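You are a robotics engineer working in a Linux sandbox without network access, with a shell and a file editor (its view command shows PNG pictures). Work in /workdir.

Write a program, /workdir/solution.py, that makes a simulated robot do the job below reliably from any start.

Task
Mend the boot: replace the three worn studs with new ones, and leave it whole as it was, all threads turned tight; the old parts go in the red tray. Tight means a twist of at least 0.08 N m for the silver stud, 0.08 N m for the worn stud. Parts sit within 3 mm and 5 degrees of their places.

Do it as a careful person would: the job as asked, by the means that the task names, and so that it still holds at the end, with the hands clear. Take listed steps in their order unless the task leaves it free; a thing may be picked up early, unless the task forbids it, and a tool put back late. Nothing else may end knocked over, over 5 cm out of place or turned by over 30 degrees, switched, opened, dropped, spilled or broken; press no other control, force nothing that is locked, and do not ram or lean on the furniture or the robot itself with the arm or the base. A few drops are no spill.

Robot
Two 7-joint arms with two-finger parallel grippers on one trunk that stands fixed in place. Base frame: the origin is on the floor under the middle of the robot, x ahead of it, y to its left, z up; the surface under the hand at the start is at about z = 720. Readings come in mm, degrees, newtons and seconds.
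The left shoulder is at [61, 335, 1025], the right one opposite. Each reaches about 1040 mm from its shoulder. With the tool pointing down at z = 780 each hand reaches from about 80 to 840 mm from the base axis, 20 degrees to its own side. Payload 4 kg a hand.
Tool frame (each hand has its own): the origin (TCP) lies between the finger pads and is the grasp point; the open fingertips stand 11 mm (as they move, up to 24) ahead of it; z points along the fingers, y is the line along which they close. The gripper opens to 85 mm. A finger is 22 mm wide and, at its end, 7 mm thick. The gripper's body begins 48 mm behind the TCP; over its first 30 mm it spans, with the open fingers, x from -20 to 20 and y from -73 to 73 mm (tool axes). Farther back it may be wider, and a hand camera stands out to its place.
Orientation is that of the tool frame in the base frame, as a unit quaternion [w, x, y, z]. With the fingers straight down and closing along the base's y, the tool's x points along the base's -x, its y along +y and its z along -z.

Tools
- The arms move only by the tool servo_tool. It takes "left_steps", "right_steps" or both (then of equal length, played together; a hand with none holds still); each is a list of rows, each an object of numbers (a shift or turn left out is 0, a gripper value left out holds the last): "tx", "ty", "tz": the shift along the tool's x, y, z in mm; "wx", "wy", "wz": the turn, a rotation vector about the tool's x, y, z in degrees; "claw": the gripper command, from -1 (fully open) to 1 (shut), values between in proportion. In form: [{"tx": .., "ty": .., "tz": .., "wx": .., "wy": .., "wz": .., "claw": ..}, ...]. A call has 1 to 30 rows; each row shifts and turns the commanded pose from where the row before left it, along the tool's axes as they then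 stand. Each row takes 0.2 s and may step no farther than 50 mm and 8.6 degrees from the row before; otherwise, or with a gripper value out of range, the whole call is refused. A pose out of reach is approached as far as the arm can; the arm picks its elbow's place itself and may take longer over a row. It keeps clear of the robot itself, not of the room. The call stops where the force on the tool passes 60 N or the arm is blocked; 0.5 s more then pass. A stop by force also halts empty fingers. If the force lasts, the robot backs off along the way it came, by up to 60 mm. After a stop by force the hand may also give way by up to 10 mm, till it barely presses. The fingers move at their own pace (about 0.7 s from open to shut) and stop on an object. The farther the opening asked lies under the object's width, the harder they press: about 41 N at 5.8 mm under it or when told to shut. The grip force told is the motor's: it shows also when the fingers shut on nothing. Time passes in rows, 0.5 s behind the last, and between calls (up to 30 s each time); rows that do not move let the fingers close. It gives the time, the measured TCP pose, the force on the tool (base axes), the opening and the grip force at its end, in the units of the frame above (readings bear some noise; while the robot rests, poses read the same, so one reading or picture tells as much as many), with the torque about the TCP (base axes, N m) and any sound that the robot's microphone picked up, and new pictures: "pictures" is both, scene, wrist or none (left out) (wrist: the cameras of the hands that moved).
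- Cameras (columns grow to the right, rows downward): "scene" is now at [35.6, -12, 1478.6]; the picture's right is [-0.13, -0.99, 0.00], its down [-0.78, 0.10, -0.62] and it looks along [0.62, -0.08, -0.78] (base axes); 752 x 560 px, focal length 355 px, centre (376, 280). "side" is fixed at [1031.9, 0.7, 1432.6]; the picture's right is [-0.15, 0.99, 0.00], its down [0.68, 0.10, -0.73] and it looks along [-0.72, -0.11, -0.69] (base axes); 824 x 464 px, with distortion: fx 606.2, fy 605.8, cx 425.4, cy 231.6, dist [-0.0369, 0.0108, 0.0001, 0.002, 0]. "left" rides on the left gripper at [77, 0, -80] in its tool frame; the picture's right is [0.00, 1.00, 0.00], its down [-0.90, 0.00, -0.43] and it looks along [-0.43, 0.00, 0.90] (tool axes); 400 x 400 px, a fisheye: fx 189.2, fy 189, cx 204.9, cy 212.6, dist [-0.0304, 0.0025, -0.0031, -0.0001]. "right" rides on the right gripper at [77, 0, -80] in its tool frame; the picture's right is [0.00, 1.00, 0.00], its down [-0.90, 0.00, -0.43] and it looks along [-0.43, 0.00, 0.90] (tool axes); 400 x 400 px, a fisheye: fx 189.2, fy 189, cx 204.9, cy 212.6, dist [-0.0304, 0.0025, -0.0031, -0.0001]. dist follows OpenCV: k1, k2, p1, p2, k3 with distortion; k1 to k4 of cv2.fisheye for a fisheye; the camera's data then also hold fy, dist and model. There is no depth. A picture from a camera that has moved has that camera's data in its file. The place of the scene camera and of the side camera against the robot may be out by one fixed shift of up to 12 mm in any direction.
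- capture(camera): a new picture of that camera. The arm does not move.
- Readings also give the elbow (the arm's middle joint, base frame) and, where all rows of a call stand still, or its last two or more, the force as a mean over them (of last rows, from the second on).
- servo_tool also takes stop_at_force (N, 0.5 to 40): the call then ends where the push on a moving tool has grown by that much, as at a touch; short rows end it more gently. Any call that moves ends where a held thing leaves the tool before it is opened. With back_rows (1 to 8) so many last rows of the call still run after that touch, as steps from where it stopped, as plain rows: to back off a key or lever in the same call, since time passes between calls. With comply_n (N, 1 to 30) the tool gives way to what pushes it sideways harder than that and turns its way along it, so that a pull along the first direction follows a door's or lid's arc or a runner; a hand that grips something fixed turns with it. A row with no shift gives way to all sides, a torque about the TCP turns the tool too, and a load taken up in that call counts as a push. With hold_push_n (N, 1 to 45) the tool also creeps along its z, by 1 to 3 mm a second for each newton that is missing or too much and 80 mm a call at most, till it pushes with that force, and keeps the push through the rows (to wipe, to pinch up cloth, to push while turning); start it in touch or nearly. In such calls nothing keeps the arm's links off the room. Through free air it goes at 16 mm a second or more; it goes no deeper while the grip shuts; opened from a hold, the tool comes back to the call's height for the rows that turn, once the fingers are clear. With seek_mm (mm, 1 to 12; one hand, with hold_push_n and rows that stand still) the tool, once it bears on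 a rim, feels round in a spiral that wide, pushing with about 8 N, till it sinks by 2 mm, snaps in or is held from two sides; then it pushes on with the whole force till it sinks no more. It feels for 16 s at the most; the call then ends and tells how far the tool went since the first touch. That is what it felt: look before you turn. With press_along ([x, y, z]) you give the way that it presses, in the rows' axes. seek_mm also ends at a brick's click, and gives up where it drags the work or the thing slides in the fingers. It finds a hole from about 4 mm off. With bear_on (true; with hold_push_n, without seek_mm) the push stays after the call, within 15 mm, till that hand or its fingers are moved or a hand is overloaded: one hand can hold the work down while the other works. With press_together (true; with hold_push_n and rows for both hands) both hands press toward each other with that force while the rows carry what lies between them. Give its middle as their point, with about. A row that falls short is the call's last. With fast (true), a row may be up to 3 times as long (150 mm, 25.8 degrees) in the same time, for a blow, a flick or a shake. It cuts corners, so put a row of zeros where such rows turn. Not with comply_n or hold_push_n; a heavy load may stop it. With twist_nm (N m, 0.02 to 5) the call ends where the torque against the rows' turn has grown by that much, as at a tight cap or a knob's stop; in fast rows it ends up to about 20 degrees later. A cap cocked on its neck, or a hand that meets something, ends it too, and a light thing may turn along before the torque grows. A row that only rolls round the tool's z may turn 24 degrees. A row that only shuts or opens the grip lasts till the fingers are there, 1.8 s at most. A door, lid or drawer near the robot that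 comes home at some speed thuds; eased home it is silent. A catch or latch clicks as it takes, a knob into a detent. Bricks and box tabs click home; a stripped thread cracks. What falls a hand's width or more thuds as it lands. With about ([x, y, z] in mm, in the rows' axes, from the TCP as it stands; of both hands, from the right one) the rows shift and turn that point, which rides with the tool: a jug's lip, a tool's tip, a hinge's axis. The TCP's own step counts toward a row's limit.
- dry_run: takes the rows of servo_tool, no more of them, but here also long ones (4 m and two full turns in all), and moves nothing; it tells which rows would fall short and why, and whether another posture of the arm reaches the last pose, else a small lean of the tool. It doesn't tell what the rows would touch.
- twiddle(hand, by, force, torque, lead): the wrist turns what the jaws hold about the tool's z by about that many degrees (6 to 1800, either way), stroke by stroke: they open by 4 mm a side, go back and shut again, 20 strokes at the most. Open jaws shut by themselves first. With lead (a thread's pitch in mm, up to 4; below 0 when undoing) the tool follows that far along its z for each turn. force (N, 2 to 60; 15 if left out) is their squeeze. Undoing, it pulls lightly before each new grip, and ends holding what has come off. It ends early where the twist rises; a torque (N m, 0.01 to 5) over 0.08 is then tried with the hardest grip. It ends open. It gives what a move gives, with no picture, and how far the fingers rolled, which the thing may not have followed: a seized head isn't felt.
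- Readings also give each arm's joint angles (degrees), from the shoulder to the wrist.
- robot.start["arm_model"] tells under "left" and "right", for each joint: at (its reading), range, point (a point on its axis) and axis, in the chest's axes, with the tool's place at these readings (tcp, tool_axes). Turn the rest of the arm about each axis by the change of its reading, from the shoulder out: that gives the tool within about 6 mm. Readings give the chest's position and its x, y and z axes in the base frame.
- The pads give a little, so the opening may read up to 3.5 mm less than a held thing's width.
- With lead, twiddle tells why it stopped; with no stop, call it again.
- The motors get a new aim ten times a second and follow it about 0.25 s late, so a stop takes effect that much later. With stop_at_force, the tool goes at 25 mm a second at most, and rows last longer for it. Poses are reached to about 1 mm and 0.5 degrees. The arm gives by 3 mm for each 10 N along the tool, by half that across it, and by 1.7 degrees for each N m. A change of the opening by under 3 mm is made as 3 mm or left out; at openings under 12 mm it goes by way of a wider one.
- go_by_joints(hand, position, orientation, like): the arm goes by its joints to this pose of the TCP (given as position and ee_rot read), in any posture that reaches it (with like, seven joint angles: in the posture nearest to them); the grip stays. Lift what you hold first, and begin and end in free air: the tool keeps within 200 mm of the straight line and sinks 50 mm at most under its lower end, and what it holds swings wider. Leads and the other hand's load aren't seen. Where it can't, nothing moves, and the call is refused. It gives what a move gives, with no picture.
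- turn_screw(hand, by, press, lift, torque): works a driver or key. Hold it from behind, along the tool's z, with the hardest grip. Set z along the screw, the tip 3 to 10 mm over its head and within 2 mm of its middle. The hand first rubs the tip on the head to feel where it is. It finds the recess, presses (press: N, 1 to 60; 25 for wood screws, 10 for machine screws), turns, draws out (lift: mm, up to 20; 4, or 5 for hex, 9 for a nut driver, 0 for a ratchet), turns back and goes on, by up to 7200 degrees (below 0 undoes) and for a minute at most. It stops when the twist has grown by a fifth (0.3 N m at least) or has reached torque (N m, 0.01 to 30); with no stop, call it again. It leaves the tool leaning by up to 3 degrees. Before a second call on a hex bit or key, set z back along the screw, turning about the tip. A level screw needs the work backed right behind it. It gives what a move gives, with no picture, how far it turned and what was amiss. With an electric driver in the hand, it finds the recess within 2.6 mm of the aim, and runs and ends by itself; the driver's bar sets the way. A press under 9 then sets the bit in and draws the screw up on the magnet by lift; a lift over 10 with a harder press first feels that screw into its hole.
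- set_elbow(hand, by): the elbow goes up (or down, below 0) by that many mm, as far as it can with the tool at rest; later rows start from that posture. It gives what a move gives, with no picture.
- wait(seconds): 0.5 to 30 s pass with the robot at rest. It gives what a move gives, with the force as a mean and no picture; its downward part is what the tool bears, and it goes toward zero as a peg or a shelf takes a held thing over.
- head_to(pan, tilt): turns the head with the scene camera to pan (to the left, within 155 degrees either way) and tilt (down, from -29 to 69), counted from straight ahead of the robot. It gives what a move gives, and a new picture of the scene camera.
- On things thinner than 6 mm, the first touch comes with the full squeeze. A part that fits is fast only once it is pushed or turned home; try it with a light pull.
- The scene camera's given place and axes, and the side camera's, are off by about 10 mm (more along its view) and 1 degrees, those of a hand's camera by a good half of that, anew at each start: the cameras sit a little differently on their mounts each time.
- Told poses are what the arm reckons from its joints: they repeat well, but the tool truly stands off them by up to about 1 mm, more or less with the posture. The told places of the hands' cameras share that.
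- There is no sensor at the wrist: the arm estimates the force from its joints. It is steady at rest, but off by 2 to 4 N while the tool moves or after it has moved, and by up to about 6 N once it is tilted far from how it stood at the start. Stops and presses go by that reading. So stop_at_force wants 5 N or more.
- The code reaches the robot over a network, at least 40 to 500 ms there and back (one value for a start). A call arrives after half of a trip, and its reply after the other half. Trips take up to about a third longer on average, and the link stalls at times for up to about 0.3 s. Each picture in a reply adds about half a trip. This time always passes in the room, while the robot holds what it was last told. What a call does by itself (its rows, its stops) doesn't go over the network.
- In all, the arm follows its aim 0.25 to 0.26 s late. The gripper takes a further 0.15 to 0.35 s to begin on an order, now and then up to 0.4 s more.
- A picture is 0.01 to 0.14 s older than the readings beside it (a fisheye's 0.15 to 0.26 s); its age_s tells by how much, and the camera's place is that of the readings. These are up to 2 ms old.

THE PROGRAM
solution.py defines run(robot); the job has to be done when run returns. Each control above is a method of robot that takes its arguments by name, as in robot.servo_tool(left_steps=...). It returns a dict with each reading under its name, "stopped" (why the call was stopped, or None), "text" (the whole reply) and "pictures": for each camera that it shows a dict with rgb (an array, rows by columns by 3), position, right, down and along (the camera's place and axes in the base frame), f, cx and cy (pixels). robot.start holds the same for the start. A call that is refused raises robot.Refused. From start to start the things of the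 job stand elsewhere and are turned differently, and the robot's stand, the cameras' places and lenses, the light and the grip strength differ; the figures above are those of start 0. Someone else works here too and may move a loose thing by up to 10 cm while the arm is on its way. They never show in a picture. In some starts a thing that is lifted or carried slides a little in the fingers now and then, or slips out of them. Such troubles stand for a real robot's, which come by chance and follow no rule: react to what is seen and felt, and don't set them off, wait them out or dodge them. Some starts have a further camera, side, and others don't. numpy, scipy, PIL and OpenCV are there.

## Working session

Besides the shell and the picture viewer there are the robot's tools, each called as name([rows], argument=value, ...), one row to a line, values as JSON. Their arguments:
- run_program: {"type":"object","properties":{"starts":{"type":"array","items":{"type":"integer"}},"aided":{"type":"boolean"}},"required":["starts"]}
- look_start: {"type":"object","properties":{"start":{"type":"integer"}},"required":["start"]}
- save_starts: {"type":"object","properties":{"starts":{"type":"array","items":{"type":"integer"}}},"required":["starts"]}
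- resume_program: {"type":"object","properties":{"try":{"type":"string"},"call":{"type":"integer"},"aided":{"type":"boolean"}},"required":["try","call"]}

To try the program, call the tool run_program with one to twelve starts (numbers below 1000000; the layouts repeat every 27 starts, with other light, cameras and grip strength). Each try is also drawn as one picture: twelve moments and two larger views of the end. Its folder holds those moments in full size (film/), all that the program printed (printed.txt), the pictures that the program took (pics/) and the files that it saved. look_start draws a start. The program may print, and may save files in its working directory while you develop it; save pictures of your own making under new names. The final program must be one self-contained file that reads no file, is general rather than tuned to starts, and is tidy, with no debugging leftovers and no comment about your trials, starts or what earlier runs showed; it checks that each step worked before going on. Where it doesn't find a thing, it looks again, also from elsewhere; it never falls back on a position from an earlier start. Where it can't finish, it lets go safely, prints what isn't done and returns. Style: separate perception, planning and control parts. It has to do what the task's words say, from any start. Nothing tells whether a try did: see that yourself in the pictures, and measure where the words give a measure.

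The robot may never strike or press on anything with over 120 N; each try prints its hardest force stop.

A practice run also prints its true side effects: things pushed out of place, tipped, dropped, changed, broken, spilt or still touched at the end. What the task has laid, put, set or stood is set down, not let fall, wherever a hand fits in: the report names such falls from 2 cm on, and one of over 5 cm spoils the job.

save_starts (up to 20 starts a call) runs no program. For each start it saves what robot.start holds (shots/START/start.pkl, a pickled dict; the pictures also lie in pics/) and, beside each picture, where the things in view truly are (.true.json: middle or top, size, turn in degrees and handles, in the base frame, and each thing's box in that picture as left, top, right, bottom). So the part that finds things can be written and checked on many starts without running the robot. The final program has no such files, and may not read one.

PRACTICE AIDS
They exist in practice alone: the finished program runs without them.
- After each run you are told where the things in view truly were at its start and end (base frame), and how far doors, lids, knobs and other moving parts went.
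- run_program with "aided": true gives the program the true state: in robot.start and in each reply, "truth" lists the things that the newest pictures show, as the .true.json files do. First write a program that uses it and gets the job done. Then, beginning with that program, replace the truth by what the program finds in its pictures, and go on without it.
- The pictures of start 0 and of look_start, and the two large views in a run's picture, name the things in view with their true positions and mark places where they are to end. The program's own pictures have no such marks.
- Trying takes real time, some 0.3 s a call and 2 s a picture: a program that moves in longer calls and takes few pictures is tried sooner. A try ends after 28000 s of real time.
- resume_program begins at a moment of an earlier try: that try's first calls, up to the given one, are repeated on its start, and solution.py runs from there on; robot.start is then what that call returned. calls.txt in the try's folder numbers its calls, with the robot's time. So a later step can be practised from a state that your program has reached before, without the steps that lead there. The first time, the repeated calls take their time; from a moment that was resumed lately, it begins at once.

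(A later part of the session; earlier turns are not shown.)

View /workdir/runs/051_start219/film.png

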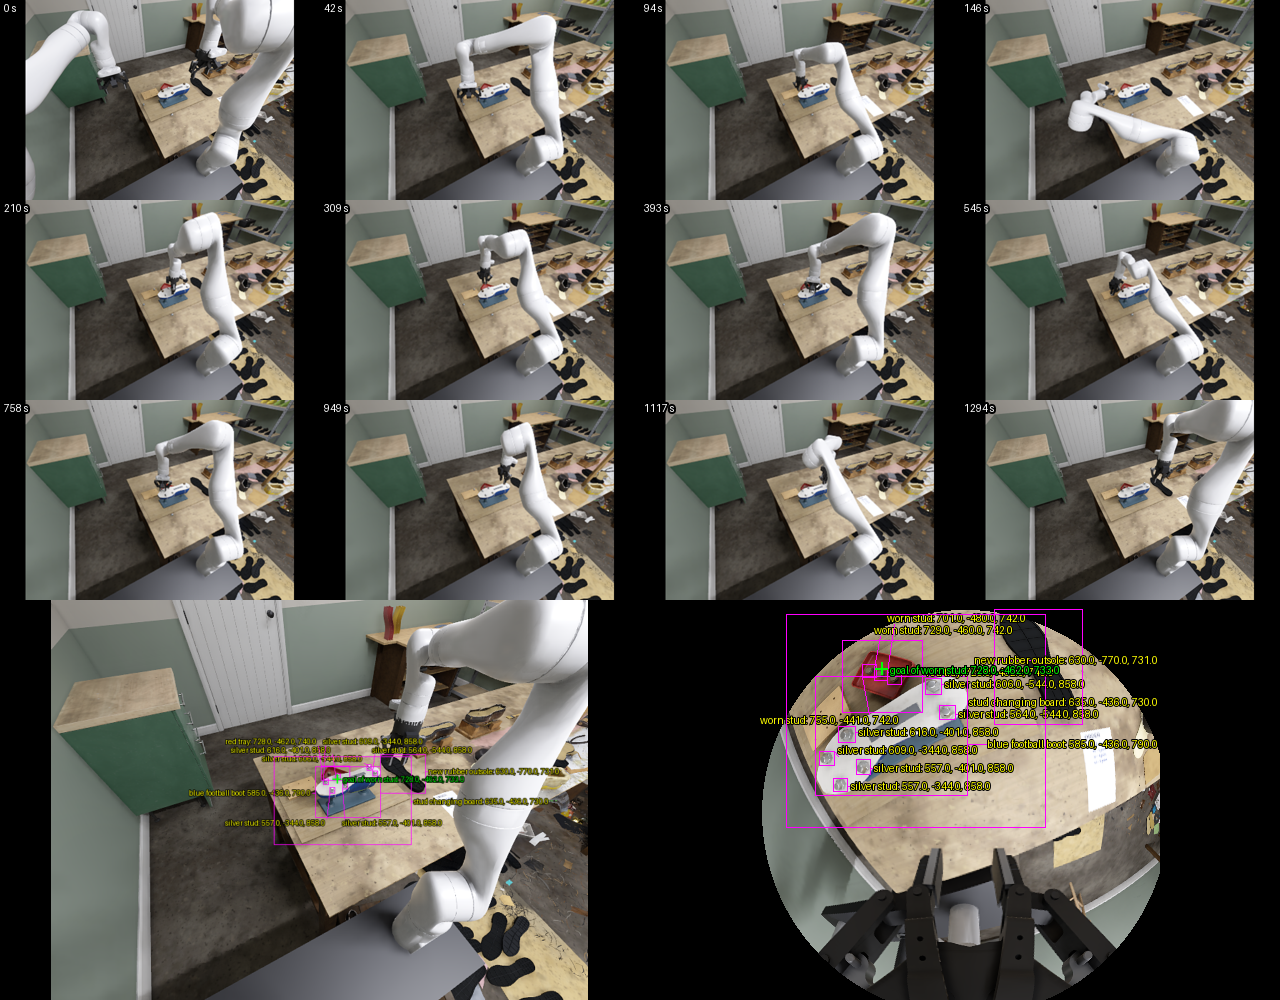

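run_program(starts=[220,221,222,223,224,225,226,227,228,229,230,233])

```text
start 220: the program ran to its end; ended at 1562 s after 632 calls; force stops 0; side effects: none; picture: runs/052_start220/film.png
truly, at the start (base frame, mm): silver stud middle [520.0, -206.0, 737.0], turned 83.0 degrees; silver stud middle [686.0, 143.0, 858.0], turned -90.0 degrees; silver stud middle [634.0, 0.0, 858.0], turned -90.0 degrees; silver stud middle [767.0, 76.0, 737.0], turned -62.0 degrees; silver stud middle [624.0, -136.0, 737.0], turned -34.0 degrees; silver stud middle [693.0, -57.0, 858.0], turned -90.0 degrees; worn stud middle [644.0, 143.0, 856.0], turned -90.0 degrees; worn stud middle [693.0, 0.0, 856.0], turned -90.0 degrees; worn stud middle [641.0, -57.0, 856.0], turned -90.0 degrees; stud tray top [512.0, 72.0, 733.0], turned 127.0 degrees; red tray middle [512.0, 72.0, 740.0], turned 127.0 degrees; blue football boot middle [665.0, 35.0, 790.0], turned -90.0 degrees; stud changing board middle [615.0, 35.0, 730.0], turned -90.0 degrees; new rubber outsole middle [620.0, 370.0, 731.0], turned -180.0 degrees
truly, at the end (base frame, mm): silver stud middle [641.0, -59.0, 858.0], turned -71.0 degrees; silver stud middle [686.0, 142.0, 858.0], turned -90.0 degrees; silver stud middle [634.0, -2.0, 858.0], turned -90.0 degrees; silver stud middle [644.0, 141.0, 858.0], turned -54.0 degrees; silver stud middle [693.0, -1.0, 858.0], turned -157.0 degrees; silver stud middle [693.0, -58.0, 858.0], turned -90.0 degrees; worn stud middle [513.0, 71.0, 742.0], turned 36.0 degrees; worn stud middle [534.0, 46.0, 741.0], turned -78.0 degrees; worn stud middle [493.0, 97.0, 742.0], turned -143.0 degrees; stud tray top [512.0, 72.0, 733.0], turned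 127.0 degrees; lasted black shoe middle [515.0, 640.0, 786.0], turned -90.0 degrees; soling cradle middle [515.0, 640.0, 754.0], turned -90.0 degrees; new rubber outsole middle [620.0, 370.0, 731.0], turned -180.0 degrees

start 221: the program ran to its end; ended at 1249 s after 519 calls; force stops 0; side effects: none; picture: runs/052_start221/film.png
truly, at the start (base frame, mm): silver stud middle [522.0, 71.0, 737.0], turned 155.0 degrees; silver stud middle [686.0, 93.0, 858.0], turned -90.0 degrees; silver stud middle [634.0, -50.0, 858.0], turned -90.0 degrees; silver stud middle [495.0, -14.0, 738.0], turned 58.0 degrees; silver stud middle [576.0, -151.0, 737.0], turned 55.0 degrees; silver stud middle [693.0, -107.0, 858.0], turned -90.0 degrees; worn stud middle [644.0, 93.0, 856.0], turned -90.0 degrees; worn stud middle [693.0, -50.0, 856.0], turned -90.0 degrees; worn stud middle [641.0, -107.0, 856.0], turned -90.0 degrees; stud tray top [515.0, 155.0, 733.0], turned -90.0 degrees; red tray middle [515.0, 155.0, 740.0], turned -90.0 degrees; new rubber outsole middle [620.0, 320.0, 731.0], turned -180.0 degrees; blue football boot middle [665.0, -15.0, 790.0], turned -90.0 degrees; stud changing board middle [615.0, -15.0, 730.0], turned -90.0 degrees
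truly, at the end (base frame, mm): silver stud middle [642.0, -105.0, 858.0], turned -135.0 degrees; silver stud middle [686.0, 95.0, 858.0], turned -90.0 degrees; silver stud middle [635.0, -48.0, 858.0], turned -90.0 degrees; silver stud middle [644.0, 95.0, 858.0], turned 61.0 degrees; silver stud middle [694.0, -48.0, 858.0], turned -70.0 degrees; silver stud middle [694.0, -105.0, 858.0], turned -90.0 degrees; worn stud middle [514.0, 155.0, 742.0], turned 0.0 degrees; worn stud middle [515.0, 123.0, 742.0], turned 180.0 degrees; worn stud middle [515.0, 191.0, 742.0], turned 180.0 degrees; stud tray top [515.0, 156.0, 733.0], turned -90.0 degrees; lasted black shoe middle [515.0, 590.0, 786.0], turned -90.0 degrees; soling cradle middle [515.0, 590.0, 754.0], turned -90.0 degrees; new rubber outsole middle [620.0, 320.0, 731.0], turned -180.0 degrees
Setback: the new stud is not where it was seen.

start 222: the program ran to its end; ended at 1308 s after 490 calls; force stops 0; side effects: none; picture: runs/052_start222/film.png
truly, at the start (base frame, mm): silver stud middle [447.0, -367.0, 728.0], turned -137.0 degrees; silver stud middle [564.0, -543.0, 858.0], turned 90.0 degrees; silver stud middle [616.0, -400.0, 858.0], turned 90.0 degrees; silver stud middle [508.0, -391.0, 737.0], turned -68.0 degrees; silver stud middle [671.0, -514.0, 737.0], turned -72.0 degrees; silver stud middle [557.0, -343.0, 858.0], turned 90.0 degrees; worn stud middle [606.0, -543.0, 856.0], turned 90.0 degrees; worn stud middle [557.0, -400.0, 856.0], turned 90.0 degrees; worn stud middle [609.0, -343.0, 856.0], turned 90.0 degrees; stud tray top [735.0, -605.0, 733.0], turned 90.0 degrees; blue football boot middle [585.0, -435.0, 790.0], turned 90.0 degrees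; stud changing board middle [635.0, -435.0, 730.0], turned 90.0 degrees
truly, at the end (base frame, mm): silver stud middle [606.0, -545.0, 858.0], turned -57.0 degrees; silver stud middle [564.0, -545.0, 858.0], turned 90.0 degrees; silver stud middle [616.0, -402.0, 858.0], turned 90.0 degrees; silver stud middle [609.0, -345.0, 858.0], turned 23.0 degrees; silver stud middle [557.0, -402.0, 858.0], turned -164.0 degrees; silver stud middle [557.0, -345.0, 858.0], turned 90.0 degrees; worn stud middle [751.0, -624.0, 741.0], turned -90.0 degrees; worn stud middle [735.0, -573.0, 742.0], turned -180.0 degrees; worn stud middle [718.0, -624.0, 742.0], turned -90.0 degrees; stud tray top [735.0, -606.0, 733.0], turned 90.0 degrees; blue football boot middle [585.0, -437.0, 790.0], turned 90.0 degrees; stud changing board middle [635.0, -436.0, 730.0], turned 90.0 degrees; red tray middle [735.0, -606.0, 740.0], turned 90.0 degrees; new rubber outsole middle [630.0, -770.0, 731.0], turned 0.0 degrees

start 223: the program ran to its end; ended at 1615 s after 662 calls; force stops 0; side effects: none; picture: runs/052_start223/film.png
truly, at the start (base frame, mm): silver stud middle [737.0, -336.0, 737.0], turned 177.0 degrees; silver stud middle [736.0, -7.0, 858.0], turned -90.0 degrees; silver stud middle [684.0, -150.0, 858.0], turned -90.0 degrees; silver stud middle [648.0, -386.0, 728.0], turned 178.0 degrees; silver stud middle [485.0, -248.0, 730.0], turned 176.0 degrees; silver stud middle [743.0, -207.0, 858.0], turned -90.0 degrees; worn stud middle [694.0, -7.0, 856.0], turned -90.0 degrees; worn stud middle [743.0, -150.0, 856.0], turned -90.0 degrees; worn stud middle [691.0, -207.0, 856.0], turned -90.0 degrees; stud tray top [565.0, 55.0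, 733.0], turned -90.0 degrees; blue football boot middle [715.0, -115.0, 790.0], turned -90.0 degrees; stud changing board middle [665.0, -115.0, 730.0], turned -90.0 degrees
truly, at the end (base frame, mm): silver stud middle [693.0, -210.0, 858.0], turned -85.0 degrees; silver stud middle [737.0, -10.0, 858.0], turned -90.0 degrees; silver stud middle [686.0, -153.0, 858.0], turned -90.0 degrees; silver stud middle [695.0, -10.0, 858.0], turned -100.0 degrees; silver stud middle [745.0, -153.0, 858.0], turned 68.0 degrees; silver stud middle [745.0, -210.0, 858.0], turned -90.0 degrees; worn stud middle [570.0, 57.0, 741.0], turned -116.0 degrees; worn stud middle [570.0, 22.0, 741.0], turned -116.0 degrees; worn stud middle [567.0, 88.0, 742.0], turned 180.0 degrees; stud tray top [566.0, 54.0, 733.0], turned -90.0 degrees; lasted black shoe middle [565.0, 490.0, 786.0], turned -90.0 degrees; soling cradle middle [565.0, 490.0, 754.0], turned -90.0 degrees; brown leather quarter middle [710.0, 703.0, 721.0], turned 90.0 degrees
Setback: the new stud is not where it was seen.

start 224: the program ran to its end; ended at 1626 s after 609 calls; force stops 0; side effects: none; picture: runs/052_start224/film.png
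truly, at the start (base frame, mm): silver stud middle [479.0, -267.0, 738.0], turned -77.0 degrees; silver stud middle [686.0, 93.0, 858.0], turned -90.0 degrees; silver stud middle [634.0, -50.0, 858.0], turned -90.0 degrees; silver stud middle [758.0, -164.0, 737.0], turned 150.0 degrees; silver stud middle [478.0, -58.0, 738.0], turned -8.0 degrees; silver stud middle [693.0, -107.0, 858.0], turned -90.0 degrees; worn stud middle [644.0, 93.0, 856.0], turned -90.0 degrees; worn stud middle [693.0, -50.0, 856.0], turned -90.0 degrees; worn stud middle [641.0, -107.0, 856.0], turned -90.0 degrees; stud tray top [515.0, 155.0, 733.0], turned -90.0 degrees; red tray middle [515.0, 155.0, 740.0], turned -90.0 degrees; blue football boot middle [665.0, -15.0, 790.0], turned -90.0 degrees; stud changing board middle [615.0, -15.0, 730.0], turned -90.0 degrees
truly, at the end (base frame, mm): silver stud middle [644.0, 93.0, 858.0], turned -74.0 degrees; silver stud middle [686.0, 92.0, 858.0], turned -91.0 degrees; silver stud middle [632.0, -50.0, 858.0], turned -91.0 degrees; silver stud middle [691.0, -51.0, 858.0], turned 106.0 degrees; silver stud middle [639.0, -107.0, 858.0], turned 105.0 degrees; silver stud middle [691.0, -108.0, 858.0], turned -91.0 degrees; worn stud middle [516.0, 154.0, 742.0], turned 0.0 degrees; worn stud middle [515.0, 189.0, 742.0], turned 180.0 degrees; worn stud middle [514.0, 121.0, 742.0], turned -2.0 degrees; stud tray top [515.0, 155.0, 733.0], turned -90.0 degrees; lasted black shoe middle [515.0, 590.0, 786.0], turned -90.0 degrees; soling cradle middle [515.0, 590.0, 754.0], turned -90.0 degrees; new rubber outsole middle [620.0, 320.0, 731.0], turned -180.0 degrees
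Setback: the stud slipped out of the fingers.
Setback: the stud is no longer where it was.
Setback: the stud slipped out of the fingers.

start 225: the program ran to its end; ended at 1196 s after 481 calls; force stops 0; side effects: none; picture: runs/052_start225/film.png
truly, at the start (base frame, mm): silver stud middle [475.0, -571.0, 737.0], turned 124.0 degrees; silver stud middle [564.0, -543.0, 858.0], turned 90.0 degrees; silver stud middle [616.0, -400.0, 858.0], turned 90.0 degrees; silver stud middle [674.0, -350.0, 737.0], turned 49.0 degrees; silver stud middle [712.0, -496.0, 737.0], turned -131.0 degrees; silver stud middle [557.0, -343.0, 858.0], turned 90.0 degrees; worn stud middle [606.0, -543.0, 856.0], turned 90.0 degrees; worn stud middle [557.0, -400.0, 856.0], turned 90.0 degrees; worn stud middle [609.0, -343.0, 856.0], turned 90.0 degrees; stud tray top [735.0, -605.0, 733.0], turned 90.0 degrees; blue football boot middle [585.0, -435.0, 790.0], turned 90.0 degrees; stud changing board middle [635.0, -435.0, 730.0], turned 90.0 degrees
truly, at the end (base frame, mm): silver stud middle [606.0, -540.0, 858.0], turned 3.0 degrees; silver stud middle [564.0, -540.0, 858.0], turned 90.0 degrees; silver stud middle [616.0, -397.0, 858.0], turned 90.0 degrees; silver stud middle [557.0, -397.0, 858.0], turned 76.0 degrees; silver stud middle [609.0, -340.0, 858.0], turned 84.0 degrees; silver stud middle [557.0, -340.0, 858.0], turned 90.0 degrees; worn stud middle [750.0, -621.0, 741.0], turned -90.0 degrees; worn stud middle [736.0, -569.0, 742.0], turned 180.0 degrees; worn stud middle [717.0, -620.0, 742.0], turned -90.0 degrees; stud tray top [735.0, -604.0, 733.0], turned 90.0 degrees; blue football boot middle [585.0, -432.0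, 790.0], turned 90.0 degrees; stud changing board middle [635.0, -434.0, 730.0], turned 90.0 degrees; red tray middle [735.0, -604.0, 740.0], turned 90.0 degrees; new rubber outsole middle [630.0, -770.0, 731.0], turned 0.0 degrees

start 226: the program ran to its end; ended at 1277 s after 513 calls; force stops 0; side effects: none; picture: runs/052_start226/film.png
truly, at the start (base frame, mm): silver stud middle [532.0, -55.0, 737.0], turned 61.0 degrees; silver stud middle [686.0, 93.0, 858.0], turned -90.0 degrees; silver stud middle [634.0, -50.0, 858.0], turned -90.0 degrees; silver stud middle [757.0, 11.0, 737.0], turned 81.0 degrees; silver stud middle [576.0, -245.0, 737.0], turned -31.0 degrees; silver stud middle [693.0, -107.0, 858.0], turned -90.0 degrees; worn stud middle [644.0, 93.0, 856.0], turned -90.0 degrees; worn stud middle [693.0, -50.0, 856.0], turned -90.0 degrees; worn stud middle [641.0, -107.0, 856.0], turned -90.0 degrees; stud tray top [515.0, 155.0, 733.0], turned -90.0 degrees; red tray middle [515.0, 155.0, 740.0], turned -90.0 degrees; blue football boot middle [665.0, -15.0, 790.0], turned -90.0 degrees; new rubber outsole middle [620.0, 320.0, 731.0], turned -180.0 degrees; stud changing board middle [615.0, -15.0, 730.0], turned -90.0 degrees
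truly, at the end (base frame, mm): silver stud middle [641.0, -107.0, 858.0], turned 105.0 degrees; silver stud middle [685.0, 93.0, 858.0], turned -90.0 degrees; silver stud middle [634.0, -50.0, 858.0], turned -90.0 degrees; silver stud middle [643.0, 93.0, 858.0], turned -58.0 degrees; silver stud middle [693.0, -50.0, 858.0], turned 108.0 degrees; silver stud middle [693.0, -107.0, 858.0], turned -90.0 degrees; worn stud middle [516.0, 154.0, 742.0], turned 0.0 degrees; worn stud middle [515.0, 121.0, 742.0], turned 180.0 degrees; worn stud middle [516.0, 188.0, 742.0], turned -180.0 degrees; stud tray top [515.0, 155.0, 733.0], turned -90.0 degrees; lasted black shoe middle [515.0, 590.0, 786.0], turned -90.0 degrees; soling cradle middle [515.0, 590.0, 754.0], turned -90.0 degrees; new rubber outsole middle [620.0, 320.0, 731.0], turned -180.0 degrees

start 227: the program ran to its end; ended at 1303 s after 493 calls; force stops 0; side effects: none; picture: runs/052_start227/film.png
truly, at the start (base frame, mm): silver stud middle [570.0, -286.0, 729.0], turned 171.0 degrees; silver stud middle [686.0, 93.0, 858.0], turned -90.0 degrees; silver stud middle [634.0, -50.0, 858.0], turned -90.0 degrees; silver stud middle [576.0, -123.0, 737.0], turned 11.0 degrees; silver stud middle [487.0, 12.0, 737.0], turned -2.0 degrees; silver stud middle [693.0, -107.0, 858.0], turned -90.0 degrees; worn stud middle [644.0, 93.0, 856.0], turned -90.0 degrees; worn stud middle [693.0, -50.0, 856.0], turned -90.0 degrees; worn stud middle [641.0, -107.0, 856.0], turned -90.0 degrees; stud tray top [515.0, 155.0, 733.0], turned -90.0 degrees; red tray middle [515.0, 155.0, 740.0], turned -90.0 degrees; blue football boot middle [665.0, -15.0, 790.0], turned -90.0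 degrees; stud changing board middle [615.0, -15.0, 730.0], turned -90.0 degrees
truly, at the end (base frame, mm): silver stud middle [645.0, 94.0, 858.0], turned -178.0 degrees; silver stud middle [687.0, 93.0, 858.0], turned -91.0 degrees; silver stud middle [634.0, -49.0, 858.0], turned -91.0 degrees; silver stud middle [640.0, -106.0, 858.0], turned -74.0 degrees; silver stud middle [693.0, -50.0, 858.0], turned 107.0 degrees; silver stud middle [692.0, -107.0, 858.0], turned -91.0 degrees; worn stud middle [516.0, 155.0, 742.0], turned -1.0 degrees; worn stud middle [515.0, 122.0, 742.0], turned 180.0 degrees; worn stud middle [516.0, 189.0, 742.0], turned -180.0 degrees; stud tray top [515.0, 155.0, 733.0], turned -90.0 degrees; lasted black shoe middle [515.0, 590.0, 786.0], turned -90.0 degrees; soling cradle middle [515.0, 590.0, 754.0], turned -90.0 degrees; new rubber outsole middle [620.0, 320.0, 731.0], turned -180.0 degrees

start 228: the program ran to its end; ended at 1386 s after 531 calls; force stops 0; side effects: none; picture: runs/052_start228/film.png
truly, at the start (base frame, mm): silver stud middle [745.0, -187.0, 737.0], turned -156.0 degrees; silver stud middle [686.0, 93.0, 858.0], turned -90.0 degrees; silver stud middle [634.0, -50.0, 858.0], turned -90.0 degrees; silver stud middle [452.0, -111.0, 737.0], turned -72.0 degrees; silver stud middle [549.0, 37.0, 737.0], turned 156.0 degrees; silver stud middle [693.0, -107.0, 858.0], turned -90.0 degrees; worn stud middle [644.0, 93.0, 856.0], turned -90.0 degrees; worn stud middle [693.0, -50.0, 856.0], turned -90.0 degrees; worn stud middle [641.0, -107.0, 856.0], turned -90.0 degrees; stud tray top [515.0, 155.0, 733.0], turned -90.0 degrees; red tray middle [515.0, 155.0, 740.0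], turned -90.0 degrees; new rubber outsole middle [620.0, 320.0, 731.0], turned -180.0 degrees; blue football boot middle [665.0, -15.0, 790.0], turned -90.0 degrees; stud changing board middle [615.0, -15.0, 730.0], turned -90.0 degrees
truly, at the end (base frame, mm): silver stud middle [645.0, 93.0, 858.0], turned 62.0 degrees; silver stud middle [687.0, 93.0, 858.0], turned -90.0 degrees; silver stud middle [635.0, -50.0, 858.0], turned -90.0 degrees; silver stud middle [694.0, -50.0, 858.0], turned -71.0 degrees; silver stud middle [642.0, -107.0, 858.0], turned -75.0 degrees; silver stud middle [694.0, -107.0, 858.0], turned -90.0 degrees; worn stud middle [515.0, 154.0, 742.0], turned -1.0 degrees; worn stud middle [515.0, 122.0, 742.0], turned 180.0 degrees; worn stud middle [516.0, 190.0, 742.0], turned 180.0 degrees; stud tray top [515.0, 155.0, 733.0], turned -90.0 degrees; lasted black shoe middle [515.0, 590.0, 786.0], turned -90.0 degrees; soling cradle middle [515.0, 590.0, 754.0], turned -90.0 degrees; new rubber outsole middle [620.0, 320.0, 731.0], turned -180.0 degrees
Setback: the new stud is not where it was seen.

start 229: the program ran to its end; ended at 1255 s after 518 calls; force stops 0; side effects: none; picture: runs/052_start229/film.png
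truly, at the start (base frame, mm): silver stud middle [560.0, 1.0, 737.0], turned 48.0 degrees; silver stud middle [686.0, 93.0, 858.0], turned -90.0 degrees; silver stud middle [634.0, -50.0, 858.0], turned -90.0 degrees; silver stud middle [537.0, -56.0, 737.0], turned -18.0 degrees; silver stud middle [576.0, -196.0, 737.0], turned 72.0 degrees; silver stud middle [693.0, -107.0, 858.0], turned -90.0 degrees; worn stud middle [644.0, 93.0, 856.0], turned -90.0 degrees; worn stud middle [693.0, -50.0, 856.0], turned -90.0 degrees; worn stud middle [641.0, -107.0, 856.0], turned -90.0 degrees; stud tray top [515.0, 155.0, 733.0], turned -90.0 degrees; red tray middle [515.0, 155.0, 740.0], turned -90.0 degrees; blue football boot middle [665.0, -15.0, 790.0], turned -90.0 degrees; stud changing board middle [615.0, -15.0, 730.0], turned -90.0 degrees
truly, at the end (base frame, mm): silver stud middle [694.0, -50.0, 858.0], turned -71.0 degrees; silver stud middle [686.0, 93.0, 858.0], turned -90.0 degrees; silver stud middle [635.0, -50.0, 858.0], turned -90.0 degrees; silver stud middle [642.0, -107.0, 858.0], turned -75.0 degrees; silver stud middle [644.0, 93.0, 858.0], turned 62.0 degrees; silver stud middle [694.0, -107.0, 858.0], turned -90.0 degrees; worn stud middle [515.0, 154.0, 742.0], turned 0.0 degrees; worn stud middle [516.0, 121.0, 742.0], turned 180.0 degrees; worn stud middle [516.0, 188.0, 742.0], turned -180.0 degrees; stud tray top [515.0, 155.0, 733.0], turned -90.0 degrees; lasted black shoe middle [515.0, 590.0, 786.0], turned -90.0 degrees; soling cradle middle [515.0, 590.0, 754.0], turned -90.0 degrees; new rubber outsole middle [620.0, 320.0, 731.0], turned -180.0 degrees

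start 230: the program ran to its end; ended at 1309 s after 502 calls; force stops 0; side effects: none; picture: runs/052_start230/film.png
truly, at the start (base frame, mm): silver stud middle [509.0, -293.0, 729.0], turned -18.0 degrees; silver stud middle [686.0, 93.0, 858.0], turned -90.0 degrees; silver stud middle [634.0, -50.0, 858.0], turned -90.0 degrees; silver stud middle [510.0, 64.0, 737.0], turned 57.0 degrees; silver stud middle [563.0, -80.0, 738.0], turned 46.0 degrees; silver stud middle [693.0, -107.0, 858.0], turned -90.0 degrees; worn stud middle [644.0, 93.0, 856.0], turned -90.0 degrees; worn stud middle [693.0, -50.0, 856.0], turned -90.0 degrees; worn stud middle [641.0, -107.0, 856.0], turned -90.0 degrees; stud tray top [515.0, 155.0, 733.0], turned -90.0 degrees; red tray middle [515.0, 155.0, 740.0], turned -90.0 degrees; blue football boot middle [665.0, -15.0, 790.0], turned -90.0 degrees; stud changing board middle [615.0, -15.0, 730.0], turned -90.0 degrees; new rubber outsole middle [620.0, 320.0, 731.0], turned -180.0 degrees
truly, at the end (base frame, mm): silver stud middle [645.0, 92.0, 858.0], turned 2.0 degrees; silver stud middle [687.0, 93.0, 858.0], turned -90.0 degrees; silver stud middle [635.0, -51.0, 858.0], turned -90.0 degrees; silver stud middle [694.0, -50.0, 858.0], turned 108.0 degrees; silver stud middle [643.0, -108.0, 858.0], turned 105.0 degrees; silver stud middle [695.0, -107.0, 858.0], turned -90.0 degrees; worn stud middle [515.0, 153.0, 742.0], turned 0.0 degrees; worn stud middle [515.0, 121.0, 742.0], turned -180.0 degrees; worn stud middle [516.0, 189.0, 742.0], turned -180.0 degrees; stud tray top [515.0, 155.0, 733.0], turned -90.0 degrees; lasted black shoe middle [515.0, 590.0, 786.0], turned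 -90.0 degrees; soling cradle middle [515.0, 590.0, 754.0], turned -90.0 degrees; new rubber outsole middle [620.0, 320.0, 731.0], turned -180.0 degrees

start 233: the program ran to its end; ended at 1299 s after 500 calls; force stops 0; side effects: none; picture: runs/052_start233/film.png
truly, at the start (base frame, mm): silver stud middle [590.0, 115.0, 737.0], turned 162.0 degrees; silver stud middle [686.0, 93.0, 858.0], turned -90.0 degrees; silver stud middle [634.0, -50.0, 858.0], turned -90.0 degrees; silver stud middle [459.0, -165.0, 738.0], turned 58.0 degrees; silver stud middle [594.0, -189.0, 737.0], turned -110.0 degrees; silver stud middle [693.0, -107.0, 858.0], turned -90.0 degrees; worn stud middle [644.0, 93.0, 856.0], turned -90.0 degrees; worn stud middle [693.0, -50.0, 856.0], turned -90.0 degrees; worn stud middle [641.0, -107.0, 856.0], turned -90.0 degrees; stud tray top [517.0, 73.0, 733.0], turned -90.0 degrees; blue football boot middle [665.0, -15.0, 790.0], turned -90.0 degrees; red tray middle [517.0, 73.0, 740.0], turned -90.0 degrees; stud changing board middle [615.0, -15.0, 730.0], turned -90.0 degrees
truly, at the end (base frame, mm): silver stud middle [644.0, 92.0, 858.0], turned -59.0 degrees; silver stud middle [686.0, 92.0, 858.0], turned -90.0 degrees; silver stud middle [634.0, -51.0, 858.0], turned -90.0 degrees; silver stud middle [693.0, -51.0, 858.0], turned -73.0 degrees; silver stud middle [640.0, -108.0, 858.0], turned 105.0 degrees; silver stud middle [692.0, -108.0, 858.0], turned -90.0 degrees; worn stud middle [517.0, 73.0, 742.0], turned 0.0 degrees; worn stud middle [518.0, 37.0, 742.0], turned -180.0 degrees; worn stud middle [517.0, 106.0, 742.0], turned 180.0 degrees; stud tray top [517.0, 73.0, 733.0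], turned -90.0 degrees; lasted black shoe middle [515.0, 590.0, 786.0], turned -90.0 degrees; soling cradle middle [515.0, 590.0, 754.0], turned -90.0 degrees; new rubber outsole middle [620.0, 320.0, 731.0], turned -180.0 degrees
```

```bash
cd /workdir && cmp solution.py runs/052_start233/solution.py && cmp solution.py runs/051_start208/solution.py && echo same; grep -nE "open\(|pickle|truth|\.load\(|imread|imwrite|sleep|TODO|debug|trial" solution.py; grep -n "print(" solution.py; head -40 solution.py; cat runs/051_start*/printed.txt runs/052_start*/printed.txt | sort | uniq -c; grep -l slipped runs/05[12]_start*/printed.txt
```

```text
same
2253:                print(f'Setback: {trouble}.')
2265:            print(f'The last stud could not be set down: {trouble}.')
2269:            print('Not done: the things were not found, so no stud is changed.')
2272:                print(f'Not done: socket {index + 1} has no tight new stud.')
2274:            print(f'Not done: worn studs missing from the tray: {self.strays}.')
"""Mend the boot: change its three worn studs for new ones.

The new studs lie about on their sides. Each is laid on the drilled block, taken from there with a leaning
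hand and stood in one of the block's holes, where it can be gripped from above and screwed into the boot.

Parts of this file: measures, geometry, perception, planning, control, and the job itself.
Lengths are in mm, angles in degrees, forces in N; places are in the robot's base frame unless said otherwise.
"""
import contextlib
import functools
import itertools
import math
from collections import Counter, defaultdict
from dataclasses import dataclass, field, replace

import cv2
import numpy as np
from scipy import ndimage
from scipy.optimize import least_squares, minimize
from scipy.spatial.transform import Rotation

# ======================================================================================================
# Measures of the things and of the robot
# ======================================================================================================

TABLE_ABOUT = 720.0                       # the true height is measured on the block
BOARD_TOP, BLOCK_TOP, PLATE_TOP, SOLE_TOP = 9.0, 21.0, 23.0, 132.0      # above the table

# In the boot's frame: x runs from heel to toe, z is up.
SOLE_WIDTHS = np.array([                  # x, least y, greatest y
    (-144, -9, 7), (-135, -23, 21), (-115, -33, 31), (-90, -35, 33), (-60, -34.5, 29.5), (-20, -36, 24),
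    (0, -39, 27), (30, -47, 39), (50, -49.5, 45.5), (80, -46, 46), (100, -39.5, 43), (120, -29, 33),
    (143, -12, 16)])
SOLE = np.vstack([SOLE_WIDTHS[:, [0, 1]], SOLE_WIDTHS[::-1, [0, 2]]])
SOCKETS = np.array([(92, -24.5), (92, 27.5), (35, -31.5), (35, 27.5), (-108, -21), (-108, 21)])
UPPERS = ((SOLE * (1.03, 1.1), 40.0),     # the boot narrows under its sole, down to the collar: outline, depth
          (SOLE * (1.0, 0.9), 58.0),
          (SOLE[SOLE[:, 0] <= 0] * (0.97, 0.72), 83.0))
POSTS, POST_RADIUS = ((80, 0), (-85, 0)), 16.0
STRIPE = (-37.0, -4.0, 42.7, 8.0)         # boxes: middle x, middle y, half length, half width
      3 Setback: the new stud is not where it was seen.
      3 Setback: the stud is no longer where it was.
      5 Setback: the stud slipped out of the fingers.
runs/051_start208/printed.txt
runs/051_start217/printed.txt
runs/051_start218/printed.txt
runs/052_start224/printed.txt
```

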